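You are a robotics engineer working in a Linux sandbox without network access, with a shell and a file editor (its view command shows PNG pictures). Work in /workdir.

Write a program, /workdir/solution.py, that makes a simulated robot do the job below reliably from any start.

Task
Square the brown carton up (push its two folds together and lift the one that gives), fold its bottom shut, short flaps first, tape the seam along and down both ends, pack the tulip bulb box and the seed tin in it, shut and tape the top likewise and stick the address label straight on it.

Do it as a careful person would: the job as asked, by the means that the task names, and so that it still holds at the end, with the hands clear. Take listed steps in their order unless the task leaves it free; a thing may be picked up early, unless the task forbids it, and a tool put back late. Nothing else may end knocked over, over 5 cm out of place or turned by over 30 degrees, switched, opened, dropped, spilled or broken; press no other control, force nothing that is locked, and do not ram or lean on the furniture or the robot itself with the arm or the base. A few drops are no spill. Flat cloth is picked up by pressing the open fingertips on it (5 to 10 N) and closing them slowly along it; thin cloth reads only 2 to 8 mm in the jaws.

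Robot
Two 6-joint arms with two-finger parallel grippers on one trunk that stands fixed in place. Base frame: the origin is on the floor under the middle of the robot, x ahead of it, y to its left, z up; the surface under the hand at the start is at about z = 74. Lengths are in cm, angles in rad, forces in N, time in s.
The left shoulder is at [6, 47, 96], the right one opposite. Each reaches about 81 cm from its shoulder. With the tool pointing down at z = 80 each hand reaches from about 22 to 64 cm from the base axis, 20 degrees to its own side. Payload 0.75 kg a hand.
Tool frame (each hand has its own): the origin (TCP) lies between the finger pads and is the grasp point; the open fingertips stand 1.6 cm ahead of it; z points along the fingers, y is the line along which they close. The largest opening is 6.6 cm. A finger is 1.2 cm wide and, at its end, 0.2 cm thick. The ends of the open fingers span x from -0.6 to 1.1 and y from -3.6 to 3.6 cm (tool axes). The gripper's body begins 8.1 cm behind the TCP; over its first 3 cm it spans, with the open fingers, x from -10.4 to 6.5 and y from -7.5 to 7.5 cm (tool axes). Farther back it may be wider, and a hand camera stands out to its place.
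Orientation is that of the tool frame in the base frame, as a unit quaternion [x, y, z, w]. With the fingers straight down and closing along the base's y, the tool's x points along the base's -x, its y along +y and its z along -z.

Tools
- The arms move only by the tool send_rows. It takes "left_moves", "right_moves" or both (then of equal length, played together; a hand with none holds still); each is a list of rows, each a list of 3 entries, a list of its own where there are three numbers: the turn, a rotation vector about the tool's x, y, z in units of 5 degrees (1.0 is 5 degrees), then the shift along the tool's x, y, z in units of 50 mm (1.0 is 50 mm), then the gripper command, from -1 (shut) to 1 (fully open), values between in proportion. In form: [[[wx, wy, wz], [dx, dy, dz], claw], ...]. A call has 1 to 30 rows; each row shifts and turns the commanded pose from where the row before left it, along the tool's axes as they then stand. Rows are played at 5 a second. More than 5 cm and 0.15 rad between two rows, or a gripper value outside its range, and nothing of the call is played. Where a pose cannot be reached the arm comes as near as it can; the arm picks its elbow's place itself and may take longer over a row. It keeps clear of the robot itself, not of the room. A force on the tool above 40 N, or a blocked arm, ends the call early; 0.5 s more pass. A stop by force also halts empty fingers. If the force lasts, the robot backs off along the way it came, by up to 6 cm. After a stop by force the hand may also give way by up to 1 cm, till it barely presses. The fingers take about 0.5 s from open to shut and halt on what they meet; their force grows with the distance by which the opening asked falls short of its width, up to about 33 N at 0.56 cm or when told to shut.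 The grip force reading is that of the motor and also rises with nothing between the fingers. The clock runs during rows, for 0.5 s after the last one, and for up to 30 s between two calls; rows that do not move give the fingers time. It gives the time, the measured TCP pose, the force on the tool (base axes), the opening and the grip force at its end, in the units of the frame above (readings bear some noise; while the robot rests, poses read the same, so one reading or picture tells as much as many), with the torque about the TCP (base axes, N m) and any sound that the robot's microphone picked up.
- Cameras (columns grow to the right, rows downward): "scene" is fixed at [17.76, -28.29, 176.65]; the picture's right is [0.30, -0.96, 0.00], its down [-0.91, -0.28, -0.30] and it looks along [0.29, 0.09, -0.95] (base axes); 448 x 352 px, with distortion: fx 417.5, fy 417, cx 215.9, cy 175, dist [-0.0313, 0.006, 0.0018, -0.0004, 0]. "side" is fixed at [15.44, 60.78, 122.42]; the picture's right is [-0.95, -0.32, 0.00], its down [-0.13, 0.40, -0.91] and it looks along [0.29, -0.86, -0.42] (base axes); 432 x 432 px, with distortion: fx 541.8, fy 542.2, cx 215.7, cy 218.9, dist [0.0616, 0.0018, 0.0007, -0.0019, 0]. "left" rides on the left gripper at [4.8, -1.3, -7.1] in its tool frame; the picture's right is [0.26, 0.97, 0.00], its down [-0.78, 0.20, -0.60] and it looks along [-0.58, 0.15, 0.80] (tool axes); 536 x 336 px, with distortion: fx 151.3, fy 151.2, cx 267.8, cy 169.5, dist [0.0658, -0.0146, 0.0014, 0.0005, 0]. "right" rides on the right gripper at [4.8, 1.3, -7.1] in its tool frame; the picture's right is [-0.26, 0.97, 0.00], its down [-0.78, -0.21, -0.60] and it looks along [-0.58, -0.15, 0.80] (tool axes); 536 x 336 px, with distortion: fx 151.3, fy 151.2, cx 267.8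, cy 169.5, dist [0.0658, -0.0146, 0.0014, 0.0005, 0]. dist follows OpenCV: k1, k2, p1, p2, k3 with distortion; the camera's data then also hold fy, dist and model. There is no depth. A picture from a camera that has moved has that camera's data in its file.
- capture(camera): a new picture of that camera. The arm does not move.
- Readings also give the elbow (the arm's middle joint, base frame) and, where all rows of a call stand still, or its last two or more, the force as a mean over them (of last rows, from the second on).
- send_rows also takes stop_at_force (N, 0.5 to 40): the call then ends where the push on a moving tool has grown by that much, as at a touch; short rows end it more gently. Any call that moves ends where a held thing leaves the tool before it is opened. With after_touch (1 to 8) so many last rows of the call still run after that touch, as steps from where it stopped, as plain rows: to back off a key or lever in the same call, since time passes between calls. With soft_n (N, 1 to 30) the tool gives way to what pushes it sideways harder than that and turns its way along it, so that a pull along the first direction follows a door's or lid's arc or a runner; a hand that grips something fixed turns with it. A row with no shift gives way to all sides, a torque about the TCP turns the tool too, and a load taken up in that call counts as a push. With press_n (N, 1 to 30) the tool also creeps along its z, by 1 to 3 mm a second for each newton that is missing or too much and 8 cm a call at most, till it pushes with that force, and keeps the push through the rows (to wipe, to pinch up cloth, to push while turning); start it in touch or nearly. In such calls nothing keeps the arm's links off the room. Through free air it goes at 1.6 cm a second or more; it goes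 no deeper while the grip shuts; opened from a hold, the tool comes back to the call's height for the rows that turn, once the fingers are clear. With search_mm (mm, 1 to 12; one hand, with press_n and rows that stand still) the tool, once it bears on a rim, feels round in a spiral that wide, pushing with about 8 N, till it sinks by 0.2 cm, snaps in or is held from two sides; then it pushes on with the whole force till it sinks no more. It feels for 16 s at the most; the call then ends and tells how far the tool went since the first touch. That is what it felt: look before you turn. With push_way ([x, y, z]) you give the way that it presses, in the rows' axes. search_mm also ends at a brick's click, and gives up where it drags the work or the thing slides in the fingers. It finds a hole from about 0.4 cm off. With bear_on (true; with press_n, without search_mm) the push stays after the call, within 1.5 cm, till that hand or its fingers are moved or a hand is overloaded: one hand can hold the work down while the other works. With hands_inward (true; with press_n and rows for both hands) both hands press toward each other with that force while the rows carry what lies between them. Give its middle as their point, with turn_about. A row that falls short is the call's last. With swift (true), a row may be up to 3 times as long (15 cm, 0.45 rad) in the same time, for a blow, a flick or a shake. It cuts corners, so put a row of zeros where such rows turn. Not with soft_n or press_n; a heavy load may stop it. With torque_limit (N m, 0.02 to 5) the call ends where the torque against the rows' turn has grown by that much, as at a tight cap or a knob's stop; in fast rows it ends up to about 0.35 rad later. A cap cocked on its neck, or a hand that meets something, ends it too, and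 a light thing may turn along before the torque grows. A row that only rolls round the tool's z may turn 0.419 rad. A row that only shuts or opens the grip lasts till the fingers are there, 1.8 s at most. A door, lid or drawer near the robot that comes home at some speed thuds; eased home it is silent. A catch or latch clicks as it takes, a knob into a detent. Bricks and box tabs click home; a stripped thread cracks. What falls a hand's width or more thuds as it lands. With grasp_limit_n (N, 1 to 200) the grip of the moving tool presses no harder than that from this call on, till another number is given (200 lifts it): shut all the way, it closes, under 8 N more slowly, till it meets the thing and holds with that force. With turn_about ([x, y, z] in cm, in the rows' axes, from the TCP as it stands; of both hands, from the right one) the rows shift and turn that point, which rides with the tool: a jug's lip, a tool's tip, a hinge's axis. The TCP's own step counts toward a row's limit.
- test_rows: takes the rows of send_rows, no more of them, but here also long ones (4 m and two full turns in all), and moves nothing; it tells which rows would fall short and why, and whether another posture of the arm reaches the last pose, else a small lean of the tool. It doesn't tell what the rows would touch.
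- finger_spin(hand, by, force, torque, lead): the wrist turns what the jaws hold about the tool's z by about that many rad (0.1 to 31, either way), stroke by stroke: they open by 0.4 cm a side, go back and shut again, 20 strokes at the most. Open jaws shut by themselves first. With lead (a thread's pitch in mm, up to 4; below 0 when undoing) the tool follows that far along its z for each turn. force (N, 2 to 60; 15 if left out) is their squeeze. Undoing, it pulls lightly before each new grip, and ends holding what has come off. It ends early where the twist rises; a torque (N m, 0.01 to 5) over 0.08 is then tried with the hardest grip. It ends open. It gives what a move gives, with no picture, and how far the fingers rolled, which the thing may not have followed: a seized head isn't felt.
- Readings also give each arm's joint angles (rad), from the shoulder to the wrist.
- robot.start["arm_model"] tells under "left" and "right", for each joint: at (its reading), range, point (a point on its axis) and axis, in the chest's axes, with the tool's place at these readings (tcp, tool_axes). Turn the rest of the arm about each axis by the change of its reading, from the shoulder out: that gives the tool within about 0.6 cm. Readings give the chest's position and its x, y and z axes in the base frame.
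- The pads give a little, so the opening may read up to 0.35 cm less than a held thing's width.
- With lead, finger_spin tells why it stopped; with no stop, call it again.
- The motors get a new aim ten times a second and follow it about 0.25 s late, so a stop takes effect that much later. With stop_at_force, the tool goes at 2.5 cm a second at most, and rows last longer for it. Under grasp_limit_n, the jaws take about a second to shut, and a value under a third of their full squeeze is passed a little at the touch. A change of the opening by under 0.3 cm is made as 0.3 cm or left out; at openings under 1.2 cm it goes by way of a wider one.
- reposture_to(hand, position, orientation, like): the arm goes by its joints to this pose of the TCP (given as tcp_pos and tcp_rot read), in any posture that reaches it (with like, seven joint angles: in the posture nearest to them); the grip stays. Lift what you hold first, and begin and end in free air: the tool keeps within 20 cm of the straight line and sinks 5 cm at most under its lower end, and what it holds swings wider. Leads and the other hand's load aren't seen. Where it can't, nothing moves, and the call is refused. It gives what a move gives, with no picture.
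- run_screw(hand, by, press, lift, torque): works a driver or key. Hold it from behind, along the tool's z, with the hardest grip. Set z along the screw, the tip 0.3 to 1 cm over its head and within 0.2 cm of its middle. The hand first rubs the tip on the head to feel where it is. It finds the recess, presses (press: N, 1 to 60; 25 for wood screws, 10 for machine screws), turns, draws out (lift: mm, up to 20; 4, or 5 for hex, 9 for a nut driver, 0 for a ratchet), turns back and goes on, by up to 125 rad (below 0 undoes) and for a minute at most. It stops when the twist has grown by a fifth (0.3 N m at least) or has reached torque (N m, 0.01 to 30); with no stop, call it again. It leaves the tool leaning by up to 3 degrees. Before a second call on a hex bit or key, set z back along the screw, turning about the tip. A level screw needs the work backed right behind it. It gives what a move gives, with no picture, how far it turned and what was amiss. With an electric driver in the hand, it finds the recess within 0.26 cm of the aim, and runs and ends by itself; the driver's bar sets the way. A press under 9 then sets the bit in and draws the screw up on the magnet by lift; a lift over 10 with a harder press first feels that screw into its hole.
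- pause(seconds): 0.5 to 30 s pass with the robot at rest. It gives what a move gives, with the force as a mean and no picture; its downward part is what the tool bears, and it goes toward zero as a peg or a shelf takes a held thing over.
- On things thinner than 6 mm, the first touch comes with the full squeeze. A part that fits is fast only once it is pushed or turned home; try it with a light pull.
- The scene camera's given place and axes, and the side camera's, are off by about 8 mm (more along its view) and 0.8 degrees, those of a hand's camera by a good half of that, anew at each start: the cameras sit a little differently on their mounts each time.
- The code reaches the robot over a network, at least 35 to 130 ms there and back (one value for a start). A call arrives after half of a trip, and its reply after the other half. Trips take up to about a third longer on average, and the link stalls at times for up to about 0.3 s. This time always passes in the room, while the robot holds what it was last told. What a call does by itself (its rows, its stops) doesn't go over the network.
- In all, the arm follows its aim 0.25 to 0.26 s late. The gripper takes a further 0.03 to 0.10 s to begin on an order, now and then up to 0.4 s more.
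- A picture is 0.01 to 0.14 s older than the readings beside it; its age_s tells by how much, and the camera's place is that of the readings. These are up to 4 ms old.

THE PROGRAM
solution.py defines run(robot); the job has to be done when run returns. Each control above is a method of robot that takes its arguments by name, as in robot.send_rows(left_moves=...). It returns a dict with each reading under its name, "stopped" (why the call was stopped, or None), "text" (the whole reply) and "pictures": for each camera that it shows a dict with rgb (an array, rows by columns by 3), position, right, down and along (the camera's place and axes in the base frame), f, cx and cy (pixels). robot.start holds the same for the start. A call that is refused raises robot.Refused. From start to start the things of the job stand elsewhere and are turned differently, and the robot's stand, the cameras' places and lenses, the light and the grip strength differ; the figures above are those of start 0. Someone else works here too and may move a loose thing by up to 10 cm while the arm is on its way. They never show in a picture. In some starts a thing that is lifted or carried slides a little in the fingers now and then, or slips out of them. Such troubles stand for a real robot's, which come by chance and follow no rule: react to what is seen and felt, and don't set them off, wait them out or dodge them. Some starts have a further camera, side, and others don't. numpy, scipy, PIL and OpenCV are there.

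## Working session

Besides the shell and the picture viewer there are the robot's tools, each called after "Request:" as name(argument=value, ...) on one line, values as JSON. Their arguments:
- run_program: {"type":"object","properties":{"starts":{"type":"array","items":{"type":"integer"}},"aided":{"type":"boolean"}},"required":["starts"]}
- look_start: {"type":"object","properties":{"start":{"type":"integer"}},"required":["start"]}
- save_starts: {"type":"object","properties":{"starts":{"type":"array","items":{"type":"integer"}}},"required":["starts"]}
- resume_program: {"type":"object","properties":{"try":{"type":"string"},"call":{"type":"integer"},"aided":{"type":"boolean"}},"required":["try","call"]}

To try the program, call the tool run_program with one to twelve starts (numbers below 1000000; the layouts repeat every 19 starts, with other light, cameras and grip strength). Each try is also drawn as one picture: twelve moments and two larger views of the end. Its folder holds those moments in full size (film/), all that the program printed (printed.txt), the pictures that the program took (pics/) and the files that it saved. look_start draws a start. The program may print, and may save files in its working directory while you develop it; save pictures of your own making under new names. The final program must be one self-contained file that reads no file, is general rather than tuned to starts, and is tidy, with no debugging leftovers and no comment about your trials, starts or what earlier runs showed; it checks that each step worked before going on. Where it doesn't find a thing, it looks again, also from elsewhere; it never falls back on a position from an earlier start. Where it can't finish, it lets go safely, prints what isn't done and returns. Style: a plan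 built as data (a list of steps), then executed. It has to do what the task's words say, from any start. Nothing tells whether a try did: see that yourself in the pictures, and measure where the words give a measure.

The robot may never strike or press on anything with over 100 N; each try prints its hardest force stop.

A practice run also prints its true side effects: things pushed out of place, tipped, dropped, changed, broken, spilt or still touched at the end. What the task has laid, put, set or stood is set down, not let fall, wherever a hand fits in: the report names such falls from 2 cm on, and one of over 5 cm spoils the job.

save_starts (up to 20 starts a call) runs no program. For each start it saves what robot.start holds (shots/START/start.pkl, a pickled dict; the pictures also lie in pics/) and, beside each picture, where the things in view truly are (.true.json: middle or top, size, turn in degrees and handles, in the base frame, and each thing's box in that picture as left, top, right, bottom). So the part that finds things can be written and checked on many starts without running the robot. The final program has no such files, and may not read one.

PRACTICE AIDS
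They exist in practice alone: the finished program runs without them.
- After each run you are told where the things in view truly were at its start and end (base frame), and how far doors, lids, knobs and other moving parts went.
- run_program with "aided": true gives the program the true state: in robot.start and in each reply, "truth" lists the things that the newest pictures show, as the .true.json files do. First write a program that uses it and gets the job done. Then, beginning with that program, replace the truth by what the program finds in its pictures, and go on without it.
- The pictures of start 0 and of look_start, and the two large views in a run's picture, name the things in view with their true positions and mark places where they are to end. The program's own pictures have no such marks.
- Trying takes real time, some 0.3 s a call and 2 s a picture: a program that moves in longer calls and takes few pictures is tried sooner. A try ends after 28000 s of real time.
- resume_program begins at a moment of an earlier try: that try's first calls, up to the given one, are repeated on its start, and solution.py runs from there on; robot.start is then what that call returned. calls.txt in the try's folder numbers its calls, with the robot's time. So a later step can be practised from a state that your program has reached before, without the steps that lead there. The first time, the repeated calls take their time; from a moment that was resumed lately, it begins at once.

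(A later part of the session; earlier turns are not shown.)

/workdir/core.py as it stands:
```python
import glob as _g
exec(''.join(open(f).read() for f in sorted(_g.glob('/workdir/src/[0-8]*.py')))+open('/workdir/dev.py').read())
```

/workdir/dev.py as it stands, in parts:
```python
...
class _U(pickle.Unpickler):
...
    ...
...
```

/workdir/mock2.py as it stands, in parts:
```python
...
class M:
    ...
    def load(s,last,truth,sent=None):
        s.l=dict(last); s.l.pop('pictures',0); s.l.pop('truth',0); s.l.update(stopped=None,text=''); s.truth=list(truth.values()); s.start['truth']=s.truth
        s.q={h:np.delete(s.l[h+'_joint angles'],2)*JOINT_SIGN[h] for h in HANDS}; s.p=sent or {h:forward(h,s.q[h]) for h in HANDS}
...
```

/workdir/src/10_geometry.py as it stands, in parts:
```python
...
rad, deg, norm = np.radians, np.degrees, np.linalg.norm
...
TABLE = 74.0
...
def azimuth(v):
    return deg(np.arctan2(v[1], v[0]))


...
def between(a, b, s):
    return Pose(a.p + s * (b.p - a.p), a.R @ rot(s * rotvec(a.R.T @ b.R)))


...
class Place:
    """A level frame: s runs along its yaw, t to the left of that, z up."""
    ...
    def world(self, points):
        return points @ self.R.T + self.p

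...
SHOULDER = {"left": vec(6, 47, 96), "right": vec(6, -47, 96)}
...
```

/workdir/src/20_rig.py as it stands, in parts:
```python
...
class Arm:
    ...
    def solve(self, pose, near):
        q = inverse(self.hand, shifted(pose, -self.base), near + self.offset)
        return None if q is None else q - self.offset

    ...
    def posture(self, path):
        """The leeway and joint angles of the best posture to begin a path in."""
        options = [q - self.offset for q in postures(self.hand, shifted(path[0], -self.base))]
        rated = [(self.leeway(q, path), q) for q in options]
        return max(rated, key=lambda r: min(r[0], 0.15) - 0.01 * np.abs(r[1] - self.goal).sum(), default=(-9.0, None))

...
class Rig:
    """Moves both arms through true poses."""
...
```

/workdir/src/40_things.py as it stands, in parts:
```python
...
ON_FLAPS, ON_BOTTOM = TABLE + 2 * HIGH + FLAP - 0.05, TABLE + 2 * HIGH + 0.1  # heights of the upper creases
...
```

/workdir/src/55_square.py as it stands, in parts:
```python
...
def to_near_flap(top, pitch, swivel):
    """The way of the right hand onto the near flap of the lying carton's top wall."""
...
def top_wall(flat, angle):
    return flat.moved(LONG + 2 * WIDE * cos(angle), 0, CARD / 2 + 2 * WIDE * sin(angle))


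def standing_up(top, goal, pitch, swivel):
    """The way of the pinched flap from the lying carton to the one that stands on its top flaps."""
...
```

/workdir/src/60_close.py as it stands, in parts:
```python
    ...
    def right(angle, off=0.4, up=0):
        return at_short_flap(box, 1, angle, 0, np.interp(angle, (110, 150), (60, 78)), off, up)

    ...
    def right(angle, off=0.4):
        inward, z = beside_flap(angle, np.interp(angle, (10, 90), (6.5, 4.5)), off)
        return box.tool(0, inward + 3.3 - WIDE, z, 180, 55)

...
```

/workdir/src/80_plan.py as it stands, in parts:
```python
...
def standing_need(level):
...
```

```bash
def turn_carton(job):
    turn_over(job)
    job.find_box(job.box, OPEN)


def pack_item(job, item, spot, turns):
    job.find_box(job.box, OPEN)
    job.find_item(item)
    pack(job, item, spot, turns)


def label_carton(job):
    job.find_label()
    take_label(job)
    stick_label(job)


Step = namedtuple("Step", "what action details tries", defaults=((), 1))

PLAN = [
    Step("calibrate the arms", calibrate, tries=2),
    Step("find the things", take_stock, tries=2),
    Step("stand the tulip bulb box out of the way", clear_way, (TULIPS,), 4),
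    Step("stand the seed tin out of the way", clear_way, (TIN,), 4),
    Step("slide the flat carton to where there is room", place_carton, tries=3),
    Step("push the folds together and lift one", open_carton, tries=4),
    Step("square the carton up", square_carton, tries=2),
    Step("stand the carton bottom up", raise_carton),
    Step("fold the bottom's short flaps", fold_short_flaps),
    Step("fold the bottom's long flaps", fold_long_flaps),
    Step("tape the bottom", tape_seam),
    Step("turn the carton over", turn_carton),
    Step("pack the tulip bulb box", pack_item, (TULIPS, 0.2, (90, -90)), 3),
    Step("pack the seed tin", pack_item, (TIN, -5.9, (160, -160)), 3),
    Step("fold the top's short flaps", fold_short_flaps),
    Step("fold the top's long flaps", fold_long_flaps),
    Step("tape the top", tape_seam),
    Step("stick the label on", label_carton),
]


def let_go(job):
    """Stop pushing, open the fingers and take both hands clear."""
    rig = job.rig
    for arm in rig.arms.values():
        arm.push = arm.lever = arm.heft = np.zeros(3)
    rig.jaws(left=1, right=1)
    rig.park()


def carry_out(job, step):
    for job.attempt in range(step.tries):
        try:
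            step.action(job, *step.details)
            return True
        except Trouble as trouble:
            print(f"Trouble with '{step.what}': {trouble}")
        let_go(job)
    return False


def run(robot):
    job = Job(robot)
    for done, step in enumerate(PLAN):
        if not carry_out(job, step):
            print("Not done:", "; ".join(step.what for step in PLAN[done:]))
            return
    print("The carton is packed, taped and labelled.")
E
python3 - <<'E'
def sub(f,a,b,n=1):
    s=open(f).read(); assert a in s,(f,a); open(f,'w').write(s.replace(a,b) if n==0 else s.replace(a,b,n))
f='/workdir/src/45_job.py'
sub(f,'''    def find_lying_carton(self):''','''    def confirm_item(self, item):
        """Make sure, from the left hand just over it, that an item is still where it was seen."""
        picture, place = self.eyes.look("left"), self.items[item]
        seen, _, match = locate([picture], lambda: item_shape(item), place)
        self.report(item.name, seen, (), match, picture)
        if match < 0.3 or norm(seen.p - place.p) > 0.9 or item.oblong and abs(seen.yaw - place.yaw) > 8:
            raise Trouble(f"the {item.name} has been moved")

    def find_lying_carton(self):''')
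E
cp dev.py dev_old.py
cat > dev.py <<'E'
# ---------------- development harness (not part of the final program)
import warnings; warnings.simplefilter("ignore")
import os,pickle,base64,zlib,time,traceback,io
np.set_printoptions(suppress=True,precision=2,linewidth=200)
MOCK=bool(os.environ.get('MOCK')); TRACE=set(); LOG=[]
def log(*a,end='\n'): LOG.append(' '.join(map(str,a))+end); MOCK and print(*a,end=end)
def flush():
    if not MOCK: open('log.txt','w').write(''.join(LOG))
class Proxy:
    def __init__(s,robot,n=0): s.r=robot; s.n=n; s.start=robot.start; s.Refused=robot.Refused; s.truth={}; s.all={}; s.t=0; s.pics=0; s.note(robot.start)
    def note(s,r):
        if isinstance(r.get('truth'),list) and r['truth']: s.truth={t['name']:t for t in r['truth']}; s.all.update(s.truth)
        if 'left_tcp_pos' in r: s.last=r; s.t=r.get('t',0)
    def __getattr__(s,k):
        if k.startswith('__') or k=='r': raise AttributeError(k)
        def f(**kw):
            s.n+=1; r=getattr(s.r,k)(**kw); s.note(r); s.pics+=k=='capture'
            ex=[l[:200] for l in r.get('text','').split('\n') if l.strip() and not l.startswith(('t:','left_','right_','left joints','right joints','chest ','truth','picture'))] if k!='capture' else []
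            if ex: log('  [',s.n,ex,']') if 'heard' not in ex[0] or len(ex)>1 else log(ex[0][7:].upper(),end=' ')
            return r
        return f
    def __getstate__(s): return {'n':s.n,'all':s.all,'last':{k:v for k,v in s.last.items() if k!='pictures'}}
Eyes.__getstate__=lambda s:{**s.__dict__,'latest':{}}
class _P(pickle.Pickler):
    def persistent_id(s,o):
        if isinstance(o,type) and globals().get(o.__name__) is o and o.__module__==__name__: return o.__name__
class _U(pickle.Unpickler):
    def persistent_load(s,n): return globals()[n]
def ck(job,name):
    if not MOCK: f=io.BytesIO(); _P(f).dump(job); open(f'ck_{name}.bin','wb').write(zlib.compress(f.getvalue()))
    log(f'== {name} call {job.rig.robot.n} t {job.rig.robot.t:.0f}'); flush()
def restore(robot):
    job=_U(io.BytesIO(zlib.decompress(base64.b64decode(SAVED)))).load(); old=job.rig.robot.__dict__
    if MOCK: robot.load(old['last'],old['all'],{h:a.sent for h,a in job.rig.arms.items()})
    job.rig.robot=Proxy(robot,old['n']); job.rig.robot.all={**old['all'],**job.rig.robot.all}; job.rig.robot.last=old['last']; job.rig.heard=''; return job
def show(job,*hands,tag=''):
    for h in hands:
        a=job.rig.arms[h]; p,t=a.pose,a.target
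        log(f' {tag}{h[0]} tip',tip_of(t).round(1),'err',(tip_of(p)-tip_of(t)).round(2),deg(rotvec(p.R@t.R.T)).round(1),'F',a.force.round(0),'w',a.width)
def tbox(T):
    T={k[13:]:v for k,v in T.items() if k.startswith('brown carton')}
    ax=lambda **S:unit(sum(s*vec(*T[n.replace('_',' ')]['axis']) for n,s in S.items() if n.replace('_',' ') in T))
    a=ax(left_wall=-1,right_wall=-1,back_wall=-1)
    e=ax(front_bottom_flap=-1,back_bottom_flap=1,front_top_flap=1,back_top_flap=-1)
    u=ax(left_bottom_flap=1,right_bottom_flap=-1,left_top_flap=-1,right_top_flap=1)
    c=np.mean([vec(*T[n]['centre'])+d for n,d in (('left wall',10.68*e),('right wall',-10.68*e),('back wall',-7.68*u),('',7.68*u)) if n in T],0)
    e=unit(e-a*(a@e)); return c,np.column_stack([e,a,np.cross(e,a)]),deg(np.arccos(e@u))
def describe(T):
    s=' '.join(f"{n[13:].replace(' wall','W').replace(' bottom flap','B').replace(' top flap','T')}={t['now']:.0f}" for n,t in sorted(T.items()) if "now" in t and (abs(t["now"])>2.5 or "wall" in n) and n[13:] not in ("back wall","right wall"))
    try: c,R,th=tbox(T); s+=f" c={c.round(1)} yaw={wrap(azimuth(R[:,0])+90,180)-90:.0f} ez={R[2,0]:.2f} a={R[:,1].round(2)}"
    except Exception: pass
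    return s
def state(job,*cams,tag=''):
    r=job.rig.robot; T={}
    for c in cams or ('scene',): r.truth={}; r.capture(camera=c); T.update(r.truth)
    r.truth=T; log('   ',tag,describe(T)); return T
def gun_pose(job,cam='right'):
    r=job.rig.robot
    if cam: r.capture(camera=cam)
    g=r.all['red tape gun']; P=job.rig.right.pose; h=vec(*g['handles'][0]); d=vec(*g['centre'])-h
    w=unit(np.cross(d,P.R[:,1])); u=turn(w,-deg(np.arctan2(1.8,9.35)))@unit(d); G=np.column_stack([u,np.cross(w,u),w]); return Pose(P.R.T@(h-P.p),P.R.T@G)
pl=lambda p:f"({p.p[0]:.1f},{p.p[1]:.1f},{p.yaw:.0f})"
def report(job,name,place,extras,match,picture):
    r=job.rig.robot; T=r.truth; s=f"   see {name} {pl(place) if place else ''} {np.round(extras,1) if len(extras) else ''} m={match:.2f} #{r.n}"
    try:
        if name=='held': h=gun_pose(job,None); s+=f" true {deg(np.arctan2(h.R[0,0],h.R[2,0])):.1f} {(h.R.T@h.p).round(1)} roller err {(held_pose(*extras).p+held_pose(*extras).R@ROLLER-h.p-h.R@ROLLER).round(1)}"
        elif 'carton' in name:
            s+=' | '+describe(T); w=T['brown carton']
            if name[0]=='l': s+=f" front err {(place.at(LONG)-w['centre'])[:2].round(1)} {wrap(place.yaw-w['yaw'],90):.1f}"
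            else: l=place.local(vec(*w['centre'])); s+=f" wall {l.round(1)} {wrap(place.yaw-w['yaw'],180):.1f}"
        else:
            t=T[{'label':'address label','tape gun':'red tape gun'}.get(name,name)]; c=t['handles'][0] if name=='tape gun' else t['centre']
            s+=f" err {(place.p-c)[:2].round(1)} {wrap(place.yaw-t['yaw'],90):.0f}"
    except Exception as e: pass
    log(s)
Job.report=report
def trace(job,k,*a):
    arm=job.rig.right; box=job.box; r=job.rig.robot
    if k=='places': log('   places',{n:pl(p) for n,p in job.places.items()},'from',pl(job.flat),'leaflet',[(pl(b.place),b.half.round()) for b in job.leaflet]); return
    if k in('misfit','floor','az','pinch'): log('  ',k,*[np.round(x,1 if k!='misfit' else 0) for x in a]); return
    if MOCK: return
    if k=='hands': show(job,*HANDS); return
    aided=bool(r.all) and k in TRACE
    if k=='roller':
        f=lambda P:box.local(P.p+P.R@arm.lever).round(1); s=''
        if aided: h=gun_pose(job); P=arm.pose; G=box.R.T@P.R@h.R; s=f"true {box.local(P.p+P.R@(h.p+h.R@ROLLER)).round(1)} lean {deg(np.arctan2(G[0,0],-G[2,0])):.0f}"
        log('  ',f(arm.target),f(arm.pose),(box.R.T@arm.force).round(),arm.width,s); return
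    if k=='item': show(job,'left')
    if not aided: return
    if k in('box','tube'): show(job,*HANDS); state(job,'scene')
    if k=='label': r.capture(camera='scene'); l=r.all['address label']; log('   label',box.local(vec(*l['centre'])).round(1),round(wrap(l['yaw']+90-box.yaw)),l['tilt'],l['foot_top_z'])
    if k=='item': r.capture(camera='left'); t=r.all[a[0].name]; log('    item',t['centre'],t['yaw'],t['tilt'],box and box.local(vec(*t['centre'])).round(1))
    if k=='gun': r.capture(camera='right'); g=r.all['red tape gun']; log('  gun',g['handles'][0],g['yaw'],g['tilt'],g['foot_top_z']); show(job,'right')
Job.trace=trace
_print=print
def go(robot,first=0,last=99,job=None):
    global print
    job=job or (restore(robot) if 'SAVED' in globals() else Job(Proxy(robot))); globals()['JOB']=job
    if MOCK: robot.job=job
    def print(*a): log(*a); MOCK or _print(*a)
    try:
        for i,step in list(enumerate(PLAN))[first:last]:
            log('##',i,step.what)
            if MOCK: robot.step=i
            if not carry_out(job,step): print('GAVE UP at',i); break
            ck(job,str(i+1))
    except Exception as e:
        if MOCK: raise
        print('CRASH',repr(e)[:200]); log(traceback.format_exc())
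    flush(); return job
E
cat > mock2.py <<'E'
import sys,pickle,json,numpy as np,os,io,contextlib,traceback,glob,time
os.environ['MOCK']='1'
ns={'__name__':'sol'}; exec(compile(open('solution.py').read(),'solution.py','exec'),ns); globals().update({k:v for k,v in ns.items() if not k.startswith('__')})
from scipy.spatial import cKDTree
def blk(x,y,z): return np.stack(np.meshgrid(*[np.linspace(a,b,int((b-a)/1.5)+2) for a,b in (x,y,z)]),-1).reshape(-1,3)
BODY=np.vstack([blk((-2,2),(-7.5,7.5),(-11.1,-8.1)),blk((-10.4,-2),(-2.5,2.5),(-13,-8.1)),blk((2,6.5),(-2,2),(-10,-7.1)),blk((-2,3),(-3,3),(-22,-11))])
def cloud(h,q,w):
    P,J=chain(h,q); f=np.array([[x*(0.6+0.22*d),y*(w/2+k*(0.2+0.2*d)),1.6-d] for d in range(10) for x in (-1,0,1) for y in (-1,1) for k in (0,1)])
    arm=[p+d for p in np.linspace(J[2][0],J[4][0],12) for d in 2.5*np.vstack([np.eye(3),-np.eye(3)])]
    return np.vstack([np.vstack([BODY,f])@P.R.T+P.p,arm])
def where(): return [f.name+':'+str(f.lineno) for f in traceback.extract_stack() if f.filename=='solution.py' and f.lineno>L0 and f.lineno<L1][-1:]
src=open('solution.py').read().split('\n'); L0=[i for i,l in enumerate(src) if 'squaring the carton' in l][0]; L1=[i for i,l in enumerate(src) if 'development harness' in l][0]
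class M:
    class Refused(Exception): pass
    job=None; step=0
    def __init__(s,a):
        s.start=pickle.load(open(f'shots/{a}/start.pkl','rb')); T={}
        for f in sorted(glob.glob(f'shots/{a}/pics/*.true.json')): T.update({t['name']:t for t in json.load(open(f))['things']})
        s.load(s.start,T); s.n=0; s.near={}; s.m=9; s.rows=0; s.T=T
    def load(s,last,truth,sent=None):
        s.l=dict(last); s.l.pop('pictures',0); s.l.pop('truth',0); s.l.update(stopped=None,text=''); s.truth=list(truth.values()); s.start['truth']=s.truth
        s.q={h:np.delete(s.l[h+'_joint angles'],2)*JOINT_SIGN[h] for h in HANDS}; s.p=sent or {h:forward(h,s.q[h]) for h in HANDS}
    def warn(s,what,d):
        w=where(); k=f"{s.step}.{w[0].split(':')[0] if w else ''} {what}"; s.near[k]=round(min(float(d),s.near.get(k,9)),2 if 'room' in what else 1)
    def send_rows(s,**k):
        for i in range(max(len(k.get(h+'_moves',[])) for h in HANDS)):
          C={}
          for h in HANDS:
            for w,d,g in k.get(h+'_moves',[])[i:i+1]:
                assert norm(d)<=1.0001 and norm(w)*rad(5)<=0.1501 and abs(g)<=1,(w,d,g)
                p,R=s.p[h]; s.p[h]=Pose(p+R@np.array(d)*5,R@rot(np.array(w)*rad(5))); q=inverse(h,s.p[h],s.q[h]); s.rows+=1
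                if np.abs(q-s.q[h]).max()>0.45: s.warn(h[0]+' jump room',-np.abs(q-s.q[h]).max())
                s.q[h]=q
                if room(q)<0.02: s.warn(h[0]+' room',room(q))
                s.l[h+'_gripper_width']=max(3.3*(g+1),s.floor(h))
                j=s.job
                if j and j.label and j.gun and j.leaflet is not None:
                    C[h]=c=cloud(h,s.q[h],s.l[h+'_gripper_width']); B={'stand':[STAND],'leaflet':j.leaflet}; w=(where() or [''])[0].split(':')[0]
                    if h=='right' and j.held is not None and w!='return_gun': g=np.vstack([drum(12.4,2.5,(-2.5,2.5),5.5),drum(23.45,-3.27,(-2.6,2.6),1.25)]); c=np.vstack([c,(g@j.held.R.T+j.held.p)@s.p[h].R.T+s.p[h].p])
                    if w!='take_label': B['feeder']=feeder_blocks(j.label)
                    else: B['feeder']=feeder_blocks(j.label)[:1]; B['box']=[Block(j.box,both_ways(LONG+0.2),both_ways(WIDE+0.2),(-11,0.3))]
                    if w not in('take_gun','return_gun') and j.held is None: B['gun']=gun_blocks(j.gun)
                    if w!='carry': B.update({it.name[:3]:[item_block(it,p)] for it,p in j.items.items() if p.p[2]==TABLE})
                    for n,bs in B.items():
                        d=min([b.distance(c).min() for b in bs]+[9])
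                        if d<0.7: s.warn(h[0]+' '+n,d)
            s.l[h+'_joint angles']=list(np.insert(s.q[h]*JOINT_SIGN[h],2,0))
          if norm(s.p['left'].p-s.p['right'].p)<30:
            A,B=[C[h] if h in C else cloud(h,s.q[h],s.l[h+'_gripper_width']) for h in HANDS]; d=cKDTree(A).query(B,distance_upper_bound=3)[0].min()
            if d<1.5: s.warn('hands',d)
        for h in HANDS: s.l[h+'_joint angles']=list(np.insert(s.q[h]*JOINT_SIGN[h],2,0))
        s.n+=1; return dict(s.l)
    def floor(s,h):
        w=[f.name for f in traceback.extract_stack()]; return 5.3 if 'carry' in w else 2.2 if h=='right' and ('take_gun' in w or 'lay_tape' in w) else 0
    def reposture_to(s,hand,position,orientation,like):
        s.p[hand]=Pose(np.array(position),Rotation.from_quat(orientation).as_matrix()); s.q[hand]=np.delete(like,2)*JOINT_SIGN[hand]; return s.send_rows()
    def capture(s,camera): return {'pictures':s.start['pictures'],'truth':s.truth}
    def pause(s,seconds): return dict(s.l)
def ideal(m):
    T=m.T; J=ns['Job']
    def lying(j):
        if j.flat is None:
            n='brown carton left wall' if 'brown carton left wall' in T else 'brown carton back wall'; t=T[n]; yaw=azimuth(vec(*t['axis']))+90
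            j.flat=Place(vec(*t['centre'][:2],TABLE)-(7.68 if 'left' in n else 26)*heading(yaw),wrap(yaw)); j.angle=2
    def item(j,it): t=T[it.name]; return j.items.setdefault(it,Place((*t['centre'][:2],TABLE),t['yaw']))
    def label(j): l=T['address label']; j.label=Place(l['centre'],l['yaw']+90)
    G=json.load(open('guns.json'))
    def gun(j): g=G[str(A)]; j.gun=Place((*g[:2],GUN_LEVEL),g[2])
    J.find_lying_carton=lying; J.find_item=item; J.find_label=label; J.find_gun=gun; J.confirm_item=lambda j,it:0; J.find_gun_in_hand=lambda j:0
    def box(j,near,*a,**k): j.box=near; return 0
    J.find_box=box; ns['PLAN'][0]=ns['PLAN'][0]._replace(action=lambda j:j.rig.park())
    if os.path.exists('mock_extra.py'): exec(open('mock_extra.py').read(),{**globals(),'J':J})
for A in sys.argv[1:]:
    m=M(A); ideal(m); o=io.StringIO(); t0=time.time()
    try:
        with contextlib.redirect_stdout(o): ns['run'](m)
        print(A,'calls',m.n,'rows',m.rows,f'{time.time()-t0:.0f}s',m.near,*[l for l in o.getvalue().split('\n') if l.startswith(('Trouble','GAVE'))or os.environ.get('P') and l.startswith(('   places','   az','   pinch'))],sep=' ')
    except Exception as e:
        print(A,o.getvalue()[-300:]); print(''.join(traceback.format_exception(e)[2:])[-900:])
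    if os.environ.get('V'): print(o.getvalue())
E
cat > mk.py <<'E'
# mk.py EXP [N... | RUN:CK] : build solution.py from src/*.py + dev.py + EXP; dry-run it
import sys,glob,base64,subprocess,os
s=''.join(open(f).read() for f in sorted(glob.glob('src/[0-8]*.py')))+open('dev.py').read(); a=sys.argv[2:]
if a and ':' in a[0]:
    r,c=a[0].split(':'); d=(glob.glob(f'runs/{r}') or glob.glob(f'runs/{int(r):03d}_*'))[0]
    s+=f"SAVED={base64.b64encode(open(f'{d}/ck_{c}.bin','rb').read())!r}\n"
    print(os.path.basename(d),[l for l in open(d+'/log.txt') if f'== {c} ' in l][-1:]); a=[str(int(d.split('start')[-1])%19)]
open('solution.py','w').write(s+open(sys.argv[1]).read())
if a: subprocess.run(['python3','mock2.py',*a])
E
cat > e.py <<'E'
def run(robot):
    go(robot)
E
python3 - <<'E'
from lay3 import *
G={}
for n in range(19):
    s,T,L=layout(n); P=Picture(s['pictures']['scene'])
    if 'red tape gun' in T: t=T['red tape gun']; G[n]=[*t['handles'][0][:2],t['yaw']]
    else:
        p,x,m=locate([P],gun_shape,search(P,gun_shape()[:2],GUN_LEVEL,range(-40,41,10))); G[n]=[*p.p[:2].round(1),round(p.yaw)]; print(n,G[n],round(m,2))
json.dump(G,open('guns.json','w'))
E
P=1 python3 mk.py e.py 4
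```

```text
2 [np.float64(29.8), np.float64(-53.1), -2] 0.69
3 [np.float64(34.5), np.float64(-53.9), 17] 0.78
4 [np.float64(39.4), np.float64(-52.2), 25] 0.74
7 [np.float64(28.3), np.float64(-53.4), 31] 0.17
8 [np.float64(27.3), np.float64(-56.6), 0] 0.77
9 [np.float64(39.1), np.float64(-54.9), 4] 0.76
10 [np.float64(34.3), np.float64(-51.2), 10] 0.77
12 [np.float64(34.5), np.float64(-60.4), 18] 0.73
13 [np.float64(29.1), np.float64(-63.6), 13] 0.85
14 [np.float64(34.0), np.float64(-70.8), 38] 0.2
15 [np.float64(34.2), np.float64(-48.0), -8] 0.78
17 [np.float64(28.7), np.float64(-56.1), 10] 0.67
4 
  File "solution.py", line 2048, in run
    go(robot)
    ~~^^^^^^^
  File "solution.py", line 2039, in go
    log('##',i,step.what)
    ~~~^^^^^^^^^^^^^^^^^^
  File "solution.py", line 1942, in log
    def log(*a,end='\n'): LOG.append(' '.join(map(str,a))+end); MOCK and print(*a,end=end)
                                                                         ~~~~~^^^^^^^^^^^^
TypeError: print() got an unexpected keyword argument 'end'
```

```bash
cd /workdir && sed -i 's/MOCK and print(\*a,end=end)/MOCK and _print(*a,end=end)/; s/^_print=print$//; s/^MOCK=bool/_print=print\nMOCK=bool/' dev.py && P=1 python3 mk.py e.py 4
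```

```text
4 calls 476 rows 3112 8s {'7.stand_carton r jump room': -0.5, '7.stand_carton r room': 0.01, '9.fold_far_flap hands': 1.1, '9.fold_far_flap r room': 0.02, '9.fold_near_flap r room': 0.02, '17.take_label l feeder': 0.2}    places {'flat': '(38.0,1.2,-96)', 'on flaps': '(40.8,-10.9,-59)', 'upright': '(36.9,-4.4,-67)'} from (38.0,1.2,-96) leaflet [('(76.1,-28.0,90)', array([26.,  9.,  8.]))]    pinch [ 13 -30]    az -20 3.5
```

```bash
cd /workdir && cat > ma.sh <<'E'
#!/bin/bash
export OMP_NUM_THREADS=1 OPENBLAS_NUM_THREADS=1
python3 mock2.py 0 1 2 3 4 5 6 7 8 9 > /tmp/m1.txt 2>&1 &
python3 mock2.py 10 11 12 13 14 15 16 17 18 > /tmp/m2.txt 2>&1; wait; cat /tmp/m1.txt /tmp/m2.txt | sed "s/'//g; s/leaflet \[.*\]))\]//; s/calls //; s/rows //"
E
chmod +x ma.sh; P=1 ./ma.sh
```

```text
0 122 469 3s {}    places {flat: (40.0,6.0,-89), on flaps: (41.8,-10.2,-58), upright: (36.9,-4.4,-67)} from (43.9,-11.9,-95) leaflet [] Trouble with stand the seed tin out of the way: the seed tin is still in the way Trouble with stand the seed tin out of the way: the seed tin is still in the way Trouble with stand the seed tin out of the way: the seed tin is still in the way Trouble with stand the seed tin out of the way: the seed tin is still in the way GAVE UP at 3
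1 497 3247 8s {9.fold_far_flap hands: 1.1, 17.take_label l feeder: 0.1}    places {flat: (38.0,-10.0,-90), on flaps: (38.7,-12.0,-61), upright: (36.9,-4.4,-67)} from (45.0,-11.3,-90)     pinch [ 13 -15]    az -60 2.8
2 ## 0 calibrate the arms
== 1 call 4 t 0
## 1 find the things
   places {flat: (36.0,-18.0,-62), on flaps: (39.2,-12.9,-53), upright: (37.4,-5.3,-55)} from (36.6,-9.6,-80) 
== 2 call 5 t 0
## 2 stand the tulip bulb box out of the way

  File "solution.py", line 2049, in run
    go(robot)
    ~~^^^^^^^
  File "solution.py", line 2042, in go
    if not carry_out(job,step): print(GAVE UP at,i); break
           ~~~~~~~~~^^^^^^^^^^
  File "solution.py", line 1922, in carry_out
    step.action(job, *step.details)
    ~~~~~~~~~~~^^^^^^^^^^^^^^^^^^^^
  File "solution.py", line 1798, in clear_way
    move_item(job, item, waiting_place(job, item, room))
                         ~~~~~~~~~~~~~^^^^^^^^^^^^^^^^^
  File "solution.py", line 1763, in waiting_place
    return min(rated, key=lambda r: r[0])[1]
           ~~~^^^^^^^^^^^^^^^^^^^^^^^^^^^
ValueError: min() iterable argument is empty

3 488 3136 8s {9.fold_far_flap hands: 1.1, 16.shift_hold l feeder: -0.5, 17.take_label l feeder: 0.0}    places {flat: (32.0,2.0,-89), on flaps: (38.7,-12.0,-61), upright: (36.9,-4.4,-67)} from (50.8,-5.4,-101)     pinch [ 13 -15]    az -65 2.2
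4 476 3112 8s {7.stand_carton r jump room: -0.5, 7.stand_carton r room: 0.01, 9.fold_far_flap hands: 1.1, 9.fold_far_flap r room: 0.02, 9.fold_near_flap r room: 0.02, 17.take_label l feeder: 0.2}    places {flat: (38.0,1.2,-96), on flaps: (40.8,-10.9,-59), upright: (36.9,-4.4,-67)} from (38.0,1.2,-96)     pinch [ 13 -30]    az -20 3.5
5 497 3137 8s {7.stand_carton r room: 0.0, 9.fold_far_flap hands: 1.1, 11.go r leaflet: 0.1, 11.turn_over r leaflet: -0.5, 17.take_label l box: -3.4, 17.take_label l feeder: 0.2}    places {flat: (38.0,4.0,-83), on flaps: (39.8,-11.5,-60), upright: (36.9,-4.4,-67)} from (37.6,-10.1,-83)     pinch [ 13 -15]    az -45 -2.2
6 478 3069 8s {9.fold_far_flap hands: 1.1, 10.return_gun r jump room: -1.08, 11.turn_over l stand: 0.7, 11.go r leaflet: -0.7, 11.turn_over r leaflet: -0.4, 14.crease_short_flaps r leaflet: 0.6, 15.fold_far_flap hands: 1.5, 15.fold_far_flap l feeder: 0.3, 15.fold_near_flap l feeder: 0.2, 15.shift_hold r leaflet: -0.1, 16.shift_hold l feeder: -0.7, 16.return_gun r jump room: -1.08, 17.take_label l feeder: -0.1, 17.stick_label l room: 0.0}    places {flat: (32.0,-6.0,-88), on flaps: (33.5,-14.7,-70), upright: (35.6,-6.4,-69)} from (35.0,-10.4,-82)     pinch [13  0]    az -65 2.8
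7 492 3125 8s {5.crack_carton l feeder: -0.2, 9.fold_far_flap hands: 1.1, 15.fold_far_flap l feeder: 0.4, 15.fold_near_flap l feeder: 0.4, 16.shift_hold l feeder: -1.5, 17.take_label l feeder: 0.3}    places {flat: (32.0,4.0,-88), on flaps: (38.7,-12.0,-61), upright: (36.0,-5.0,-68)} from (35.4,0.1,-88)     pinch [ 13 -15]    az -20 3.5
8 487 3134 8s {9.fold_far_flap hands: 1.1, 10.return_gun r jump room: -0.76, 15.fold_far_flap hands: 1.5, 15.fold_far_flap l feeder: 0.2, 15.fold_near_flap l feeder: 0.2, 15.shift_hold l feeder: 0.4, 16.shift_hold l feeder: -1.6, 16.return_gun r jump room: -0.76, 17.take_label l feeder: 0.1, 17.stick_label l room: 0.0}    places {flat: (32.0,-6.0,-81), on flaps: (37.7,-12.6,-62), upright: (35.6,-6.4,-69)} from (37.2,-9.5,-81)     pinch [13  0]    az -65 2.4
9 ## 0 calibrate the arms
== 1 call 4 t 0
## 1 find the things
   places {flat: (46.0,-14.0,-61), on flaps: (44.3,-9.8,-52), upright: (42.7,-1.7,-57)} from (36.6,-2.6,-85) leaflet []
== 2 call 5 t 0
## 2 stand the tulip bulb box out of the way

  File "solution.py", line 2049, in run
    go(robot)
    ~~^^^^^^^
  File "solution.py", line 2042, in go
    if not carry_out(job,step): print(GAVE UP at,i); break
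           ~~~~~~~~~^^^^^^^^^^
  File "solution.py", line 1922, in carry_out
    step.action(job, *step.details)
    ~~~~~~~~~~~^^^^^^^^^^^^^^^^^^^^
  File "solution.py", line 1798, in clear_way
    move_item(job, item, waiting_place(job, item, room))
                         ~~~~~~~~~~~~~^^^^^^^^^^^^^^^^^
  File "solution.py", line 1763, in waiting_place
    return min(rated, key=lambda r: r[0])[1]
           ~~~^^^^^^^^^^^^^^^^^^^^^^^^^^^
ValueError: min() iterable argument is empty

10 101 694 3s {}    places {flat: (32.0,6.0,-86), on flaps: (45.7,-3.8,-60), upright: (39.5,0.9,-62)} from (28.0,-3.5,-74) leaflet []    pinch [13  0] Trouble with stand the carton bottom up: the right hand cannot work at [ 17.  -7. 101.] GAVE UP at 7
11 121 513 3s {2.carry l feeder: 0.2}    places {flat: (32.0,-8.0,-90), on flaps: (30.2,-16.0,-73), upright: (32.7,-7.8,-76)} from (35.0,-16.3,-90)  Trouble with stand the seed tin out of the way: the seed tin is still in the way Trouble with stand the seed tin out of the way: the seed tin is still in the way Trouble with stand the seed tin out of the way: the seed tin is still in the way Trouble with stand the seed tin out of the way: the seed tin is still in the way GAVE UP at 3
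12 482 3157 8s {6.overbend_carton l feeder: 0.5, 9.fold_far_flap hands: 1.1, 15.fold_far_flap l feeder: 0.1, 15.fold_near_flap l feeder: 0.1, 16.shift_hold l feeder: 0.1, 17.take_label l feeder: -0.1}    places {flat: (38.0,-10.0,-100), on flaps: (38.7,-12.0,-61), upright: (33.2,-6.5,-75)} from (47.8,4.7,-100)     pinch [ 13 -15]    az -65 2.1 Trouble with stick the label on: the left hand cannot reach [47.  8. 99.] GAVE UP at 17
13 482 3143 8s {5.crack_carton l feeder: -0.5, 6.overbend_carton l room: -0.09, 9.fold_far_flap hands: 1.1, 11.turn_over l stand: -0.1, 11.go l stand: -0.5, 15.fold_far_flap l feeder: -0.2, 15.fold_near_flap l feeder: -0.2, 15.shift_hold l feeder: -0.3, 16.shift_hold l feeder: -1.6, 17.take_label l box: 0.3, 17.take_label l feeder: 0.1}    places {flat: (32.0,-12.0,-66), on flaps: (32.4,-15.1,-71), upright: (30.4,-7.8,-78)} from (30.0,-11.3,-90)     pinch [ 13 -30]    az -60 1.4
14 122 504 3s {}    places {flat: (36.0,6.0,-85), on flaps: (37.3,-9.4,-69), upright: (37.0,-0.8,-69)} from (32.2,-17.8,-61)  Trouble with stand the seed tin out of the way: the seed tin is still in the way Trouble with stand the seed tin out of the way: the seed tin is still in the way Trouble with stand the seed tin out of the way: the seed tin is still in the way Trouble with stand the seed tin out of the way: the seed tin is still in the way GAVE UP at 3
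15 204 1365 5s {9.fold_far_flap hands: 1.1}    places {flat: (40.0,-2.0,-103), on flaps: (38.7,-12.0,-61), upright: (36.9,-4.4,-67)} from (45.3,-1.1,-109)     pinch [ 13 -15] Trouble with tape the bottom: the right hand cannot work at [ 35. -48.  98.] GAVE UP at 10
16 88 653 3s {}    places {flat: (42.0,-6.0,-84), on flaps: (45.1,-6.8,-58), upright: (42.1,-0.9,-57)} from (45.0,-6.3,-90)     pinch [13  0] Trouble with stand the carton bottom up: the right hand cannot work at [ 28. -24. 101.] GAVE UP at 7
17 10 33 0s {} Trouble with find the things: the table is not to be seen Trouble with find the things: the table is not to be seen GAVE UP at 1
18 85 635 3s {}    places {flat: (38.0,-4.0,-91), on flaps: (40.8,-10.9,-59), upright: (36.9,-4.4,-67)} from (45.9,-3.1,-91)     pinch [ 13 -30] Trouble with stand the carton bottom up: the right hand cannot work at [ 23. -25. 100.] GAVE UP at 7
```

View /workdir/start0/pics/000_side.png

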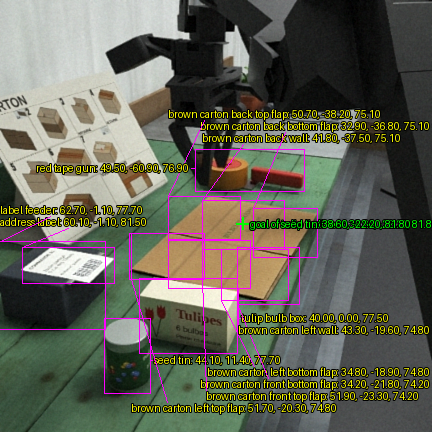

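```bash
cd /workdir && cat > t12.py <<'E'
from core import *
import pickle
s=pickle.load(open('shots/4/start.pkl','rb'))
class R: start=s
rig=Rig(R)
for level,p in ((ON_BOTTOM,(35.4,-6.5)),(ON_FLAPS,(37.6,-13.6))):
    n=standing_need(level); P=Place((*p,level),-61)
    for h,w in n.wrists.items(): print(h,norm(P.world(w)-SHOULDER[h],axis=1).round(1))
goal=Place((38.7,-12,ON_FLAPS),-61)
for flat in (Place((38,-6.8,TABLE),-96),Place((38,-12,TABLE),-91),Place((42,-14,TABLE),-84),Place((32,-10,TABLE),-88),Place((32,-18,TABLE),-66)):
    top=top_wall(flat,85); print(pl(flat),top.p.round())
    for way in product((13,23),(15,0,-15,-30)):
        path=to_near_flap(top,*way)+standing_up(top,goal,*way); l,q=rig.right.posture(path); Q=[]
        for a,b in zip(path,path[1:]):
            for k in np.linspace(0,1,12): q=rig.right.solve(between(a,b,k),q); Q.append(q)
        Q=np.array(Q); print('  ',way,round(l,2),'az',round(azimuth(path[3].R[:,2])),'d',round(norm(path[1].p-20*path[1].R[:,2]-SHOULDER['right'])),Q.min(0)[3:].round(1),Q.max(0)[3:].round(1))
E
python3 t12.py
```

```text
left [37.4 42.2 51.6 51.2 28.2 28.2]
right [47.9 47.9]
left [44.4 48.9 58.8 58.  34.1 34. ]
right [48.4 48.4]
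(38.0,-6.8,-96) [ 37. -19.  89.]Traceback (most recent call last):
  File "/workdir/t12.py", line 15, in <module>
    for k in np.linspace(0,1,12): q=rig.right.solve(between(a,b,k),q); Q.append(q)
                                    ~~~~~~~~~~~~~~~^^^^^^^^^^^^^^^^^^
  File "<string>", line 255, in solve
TypeError: unsupported operand type(s) for +: 'NoneType' and 'float'
```

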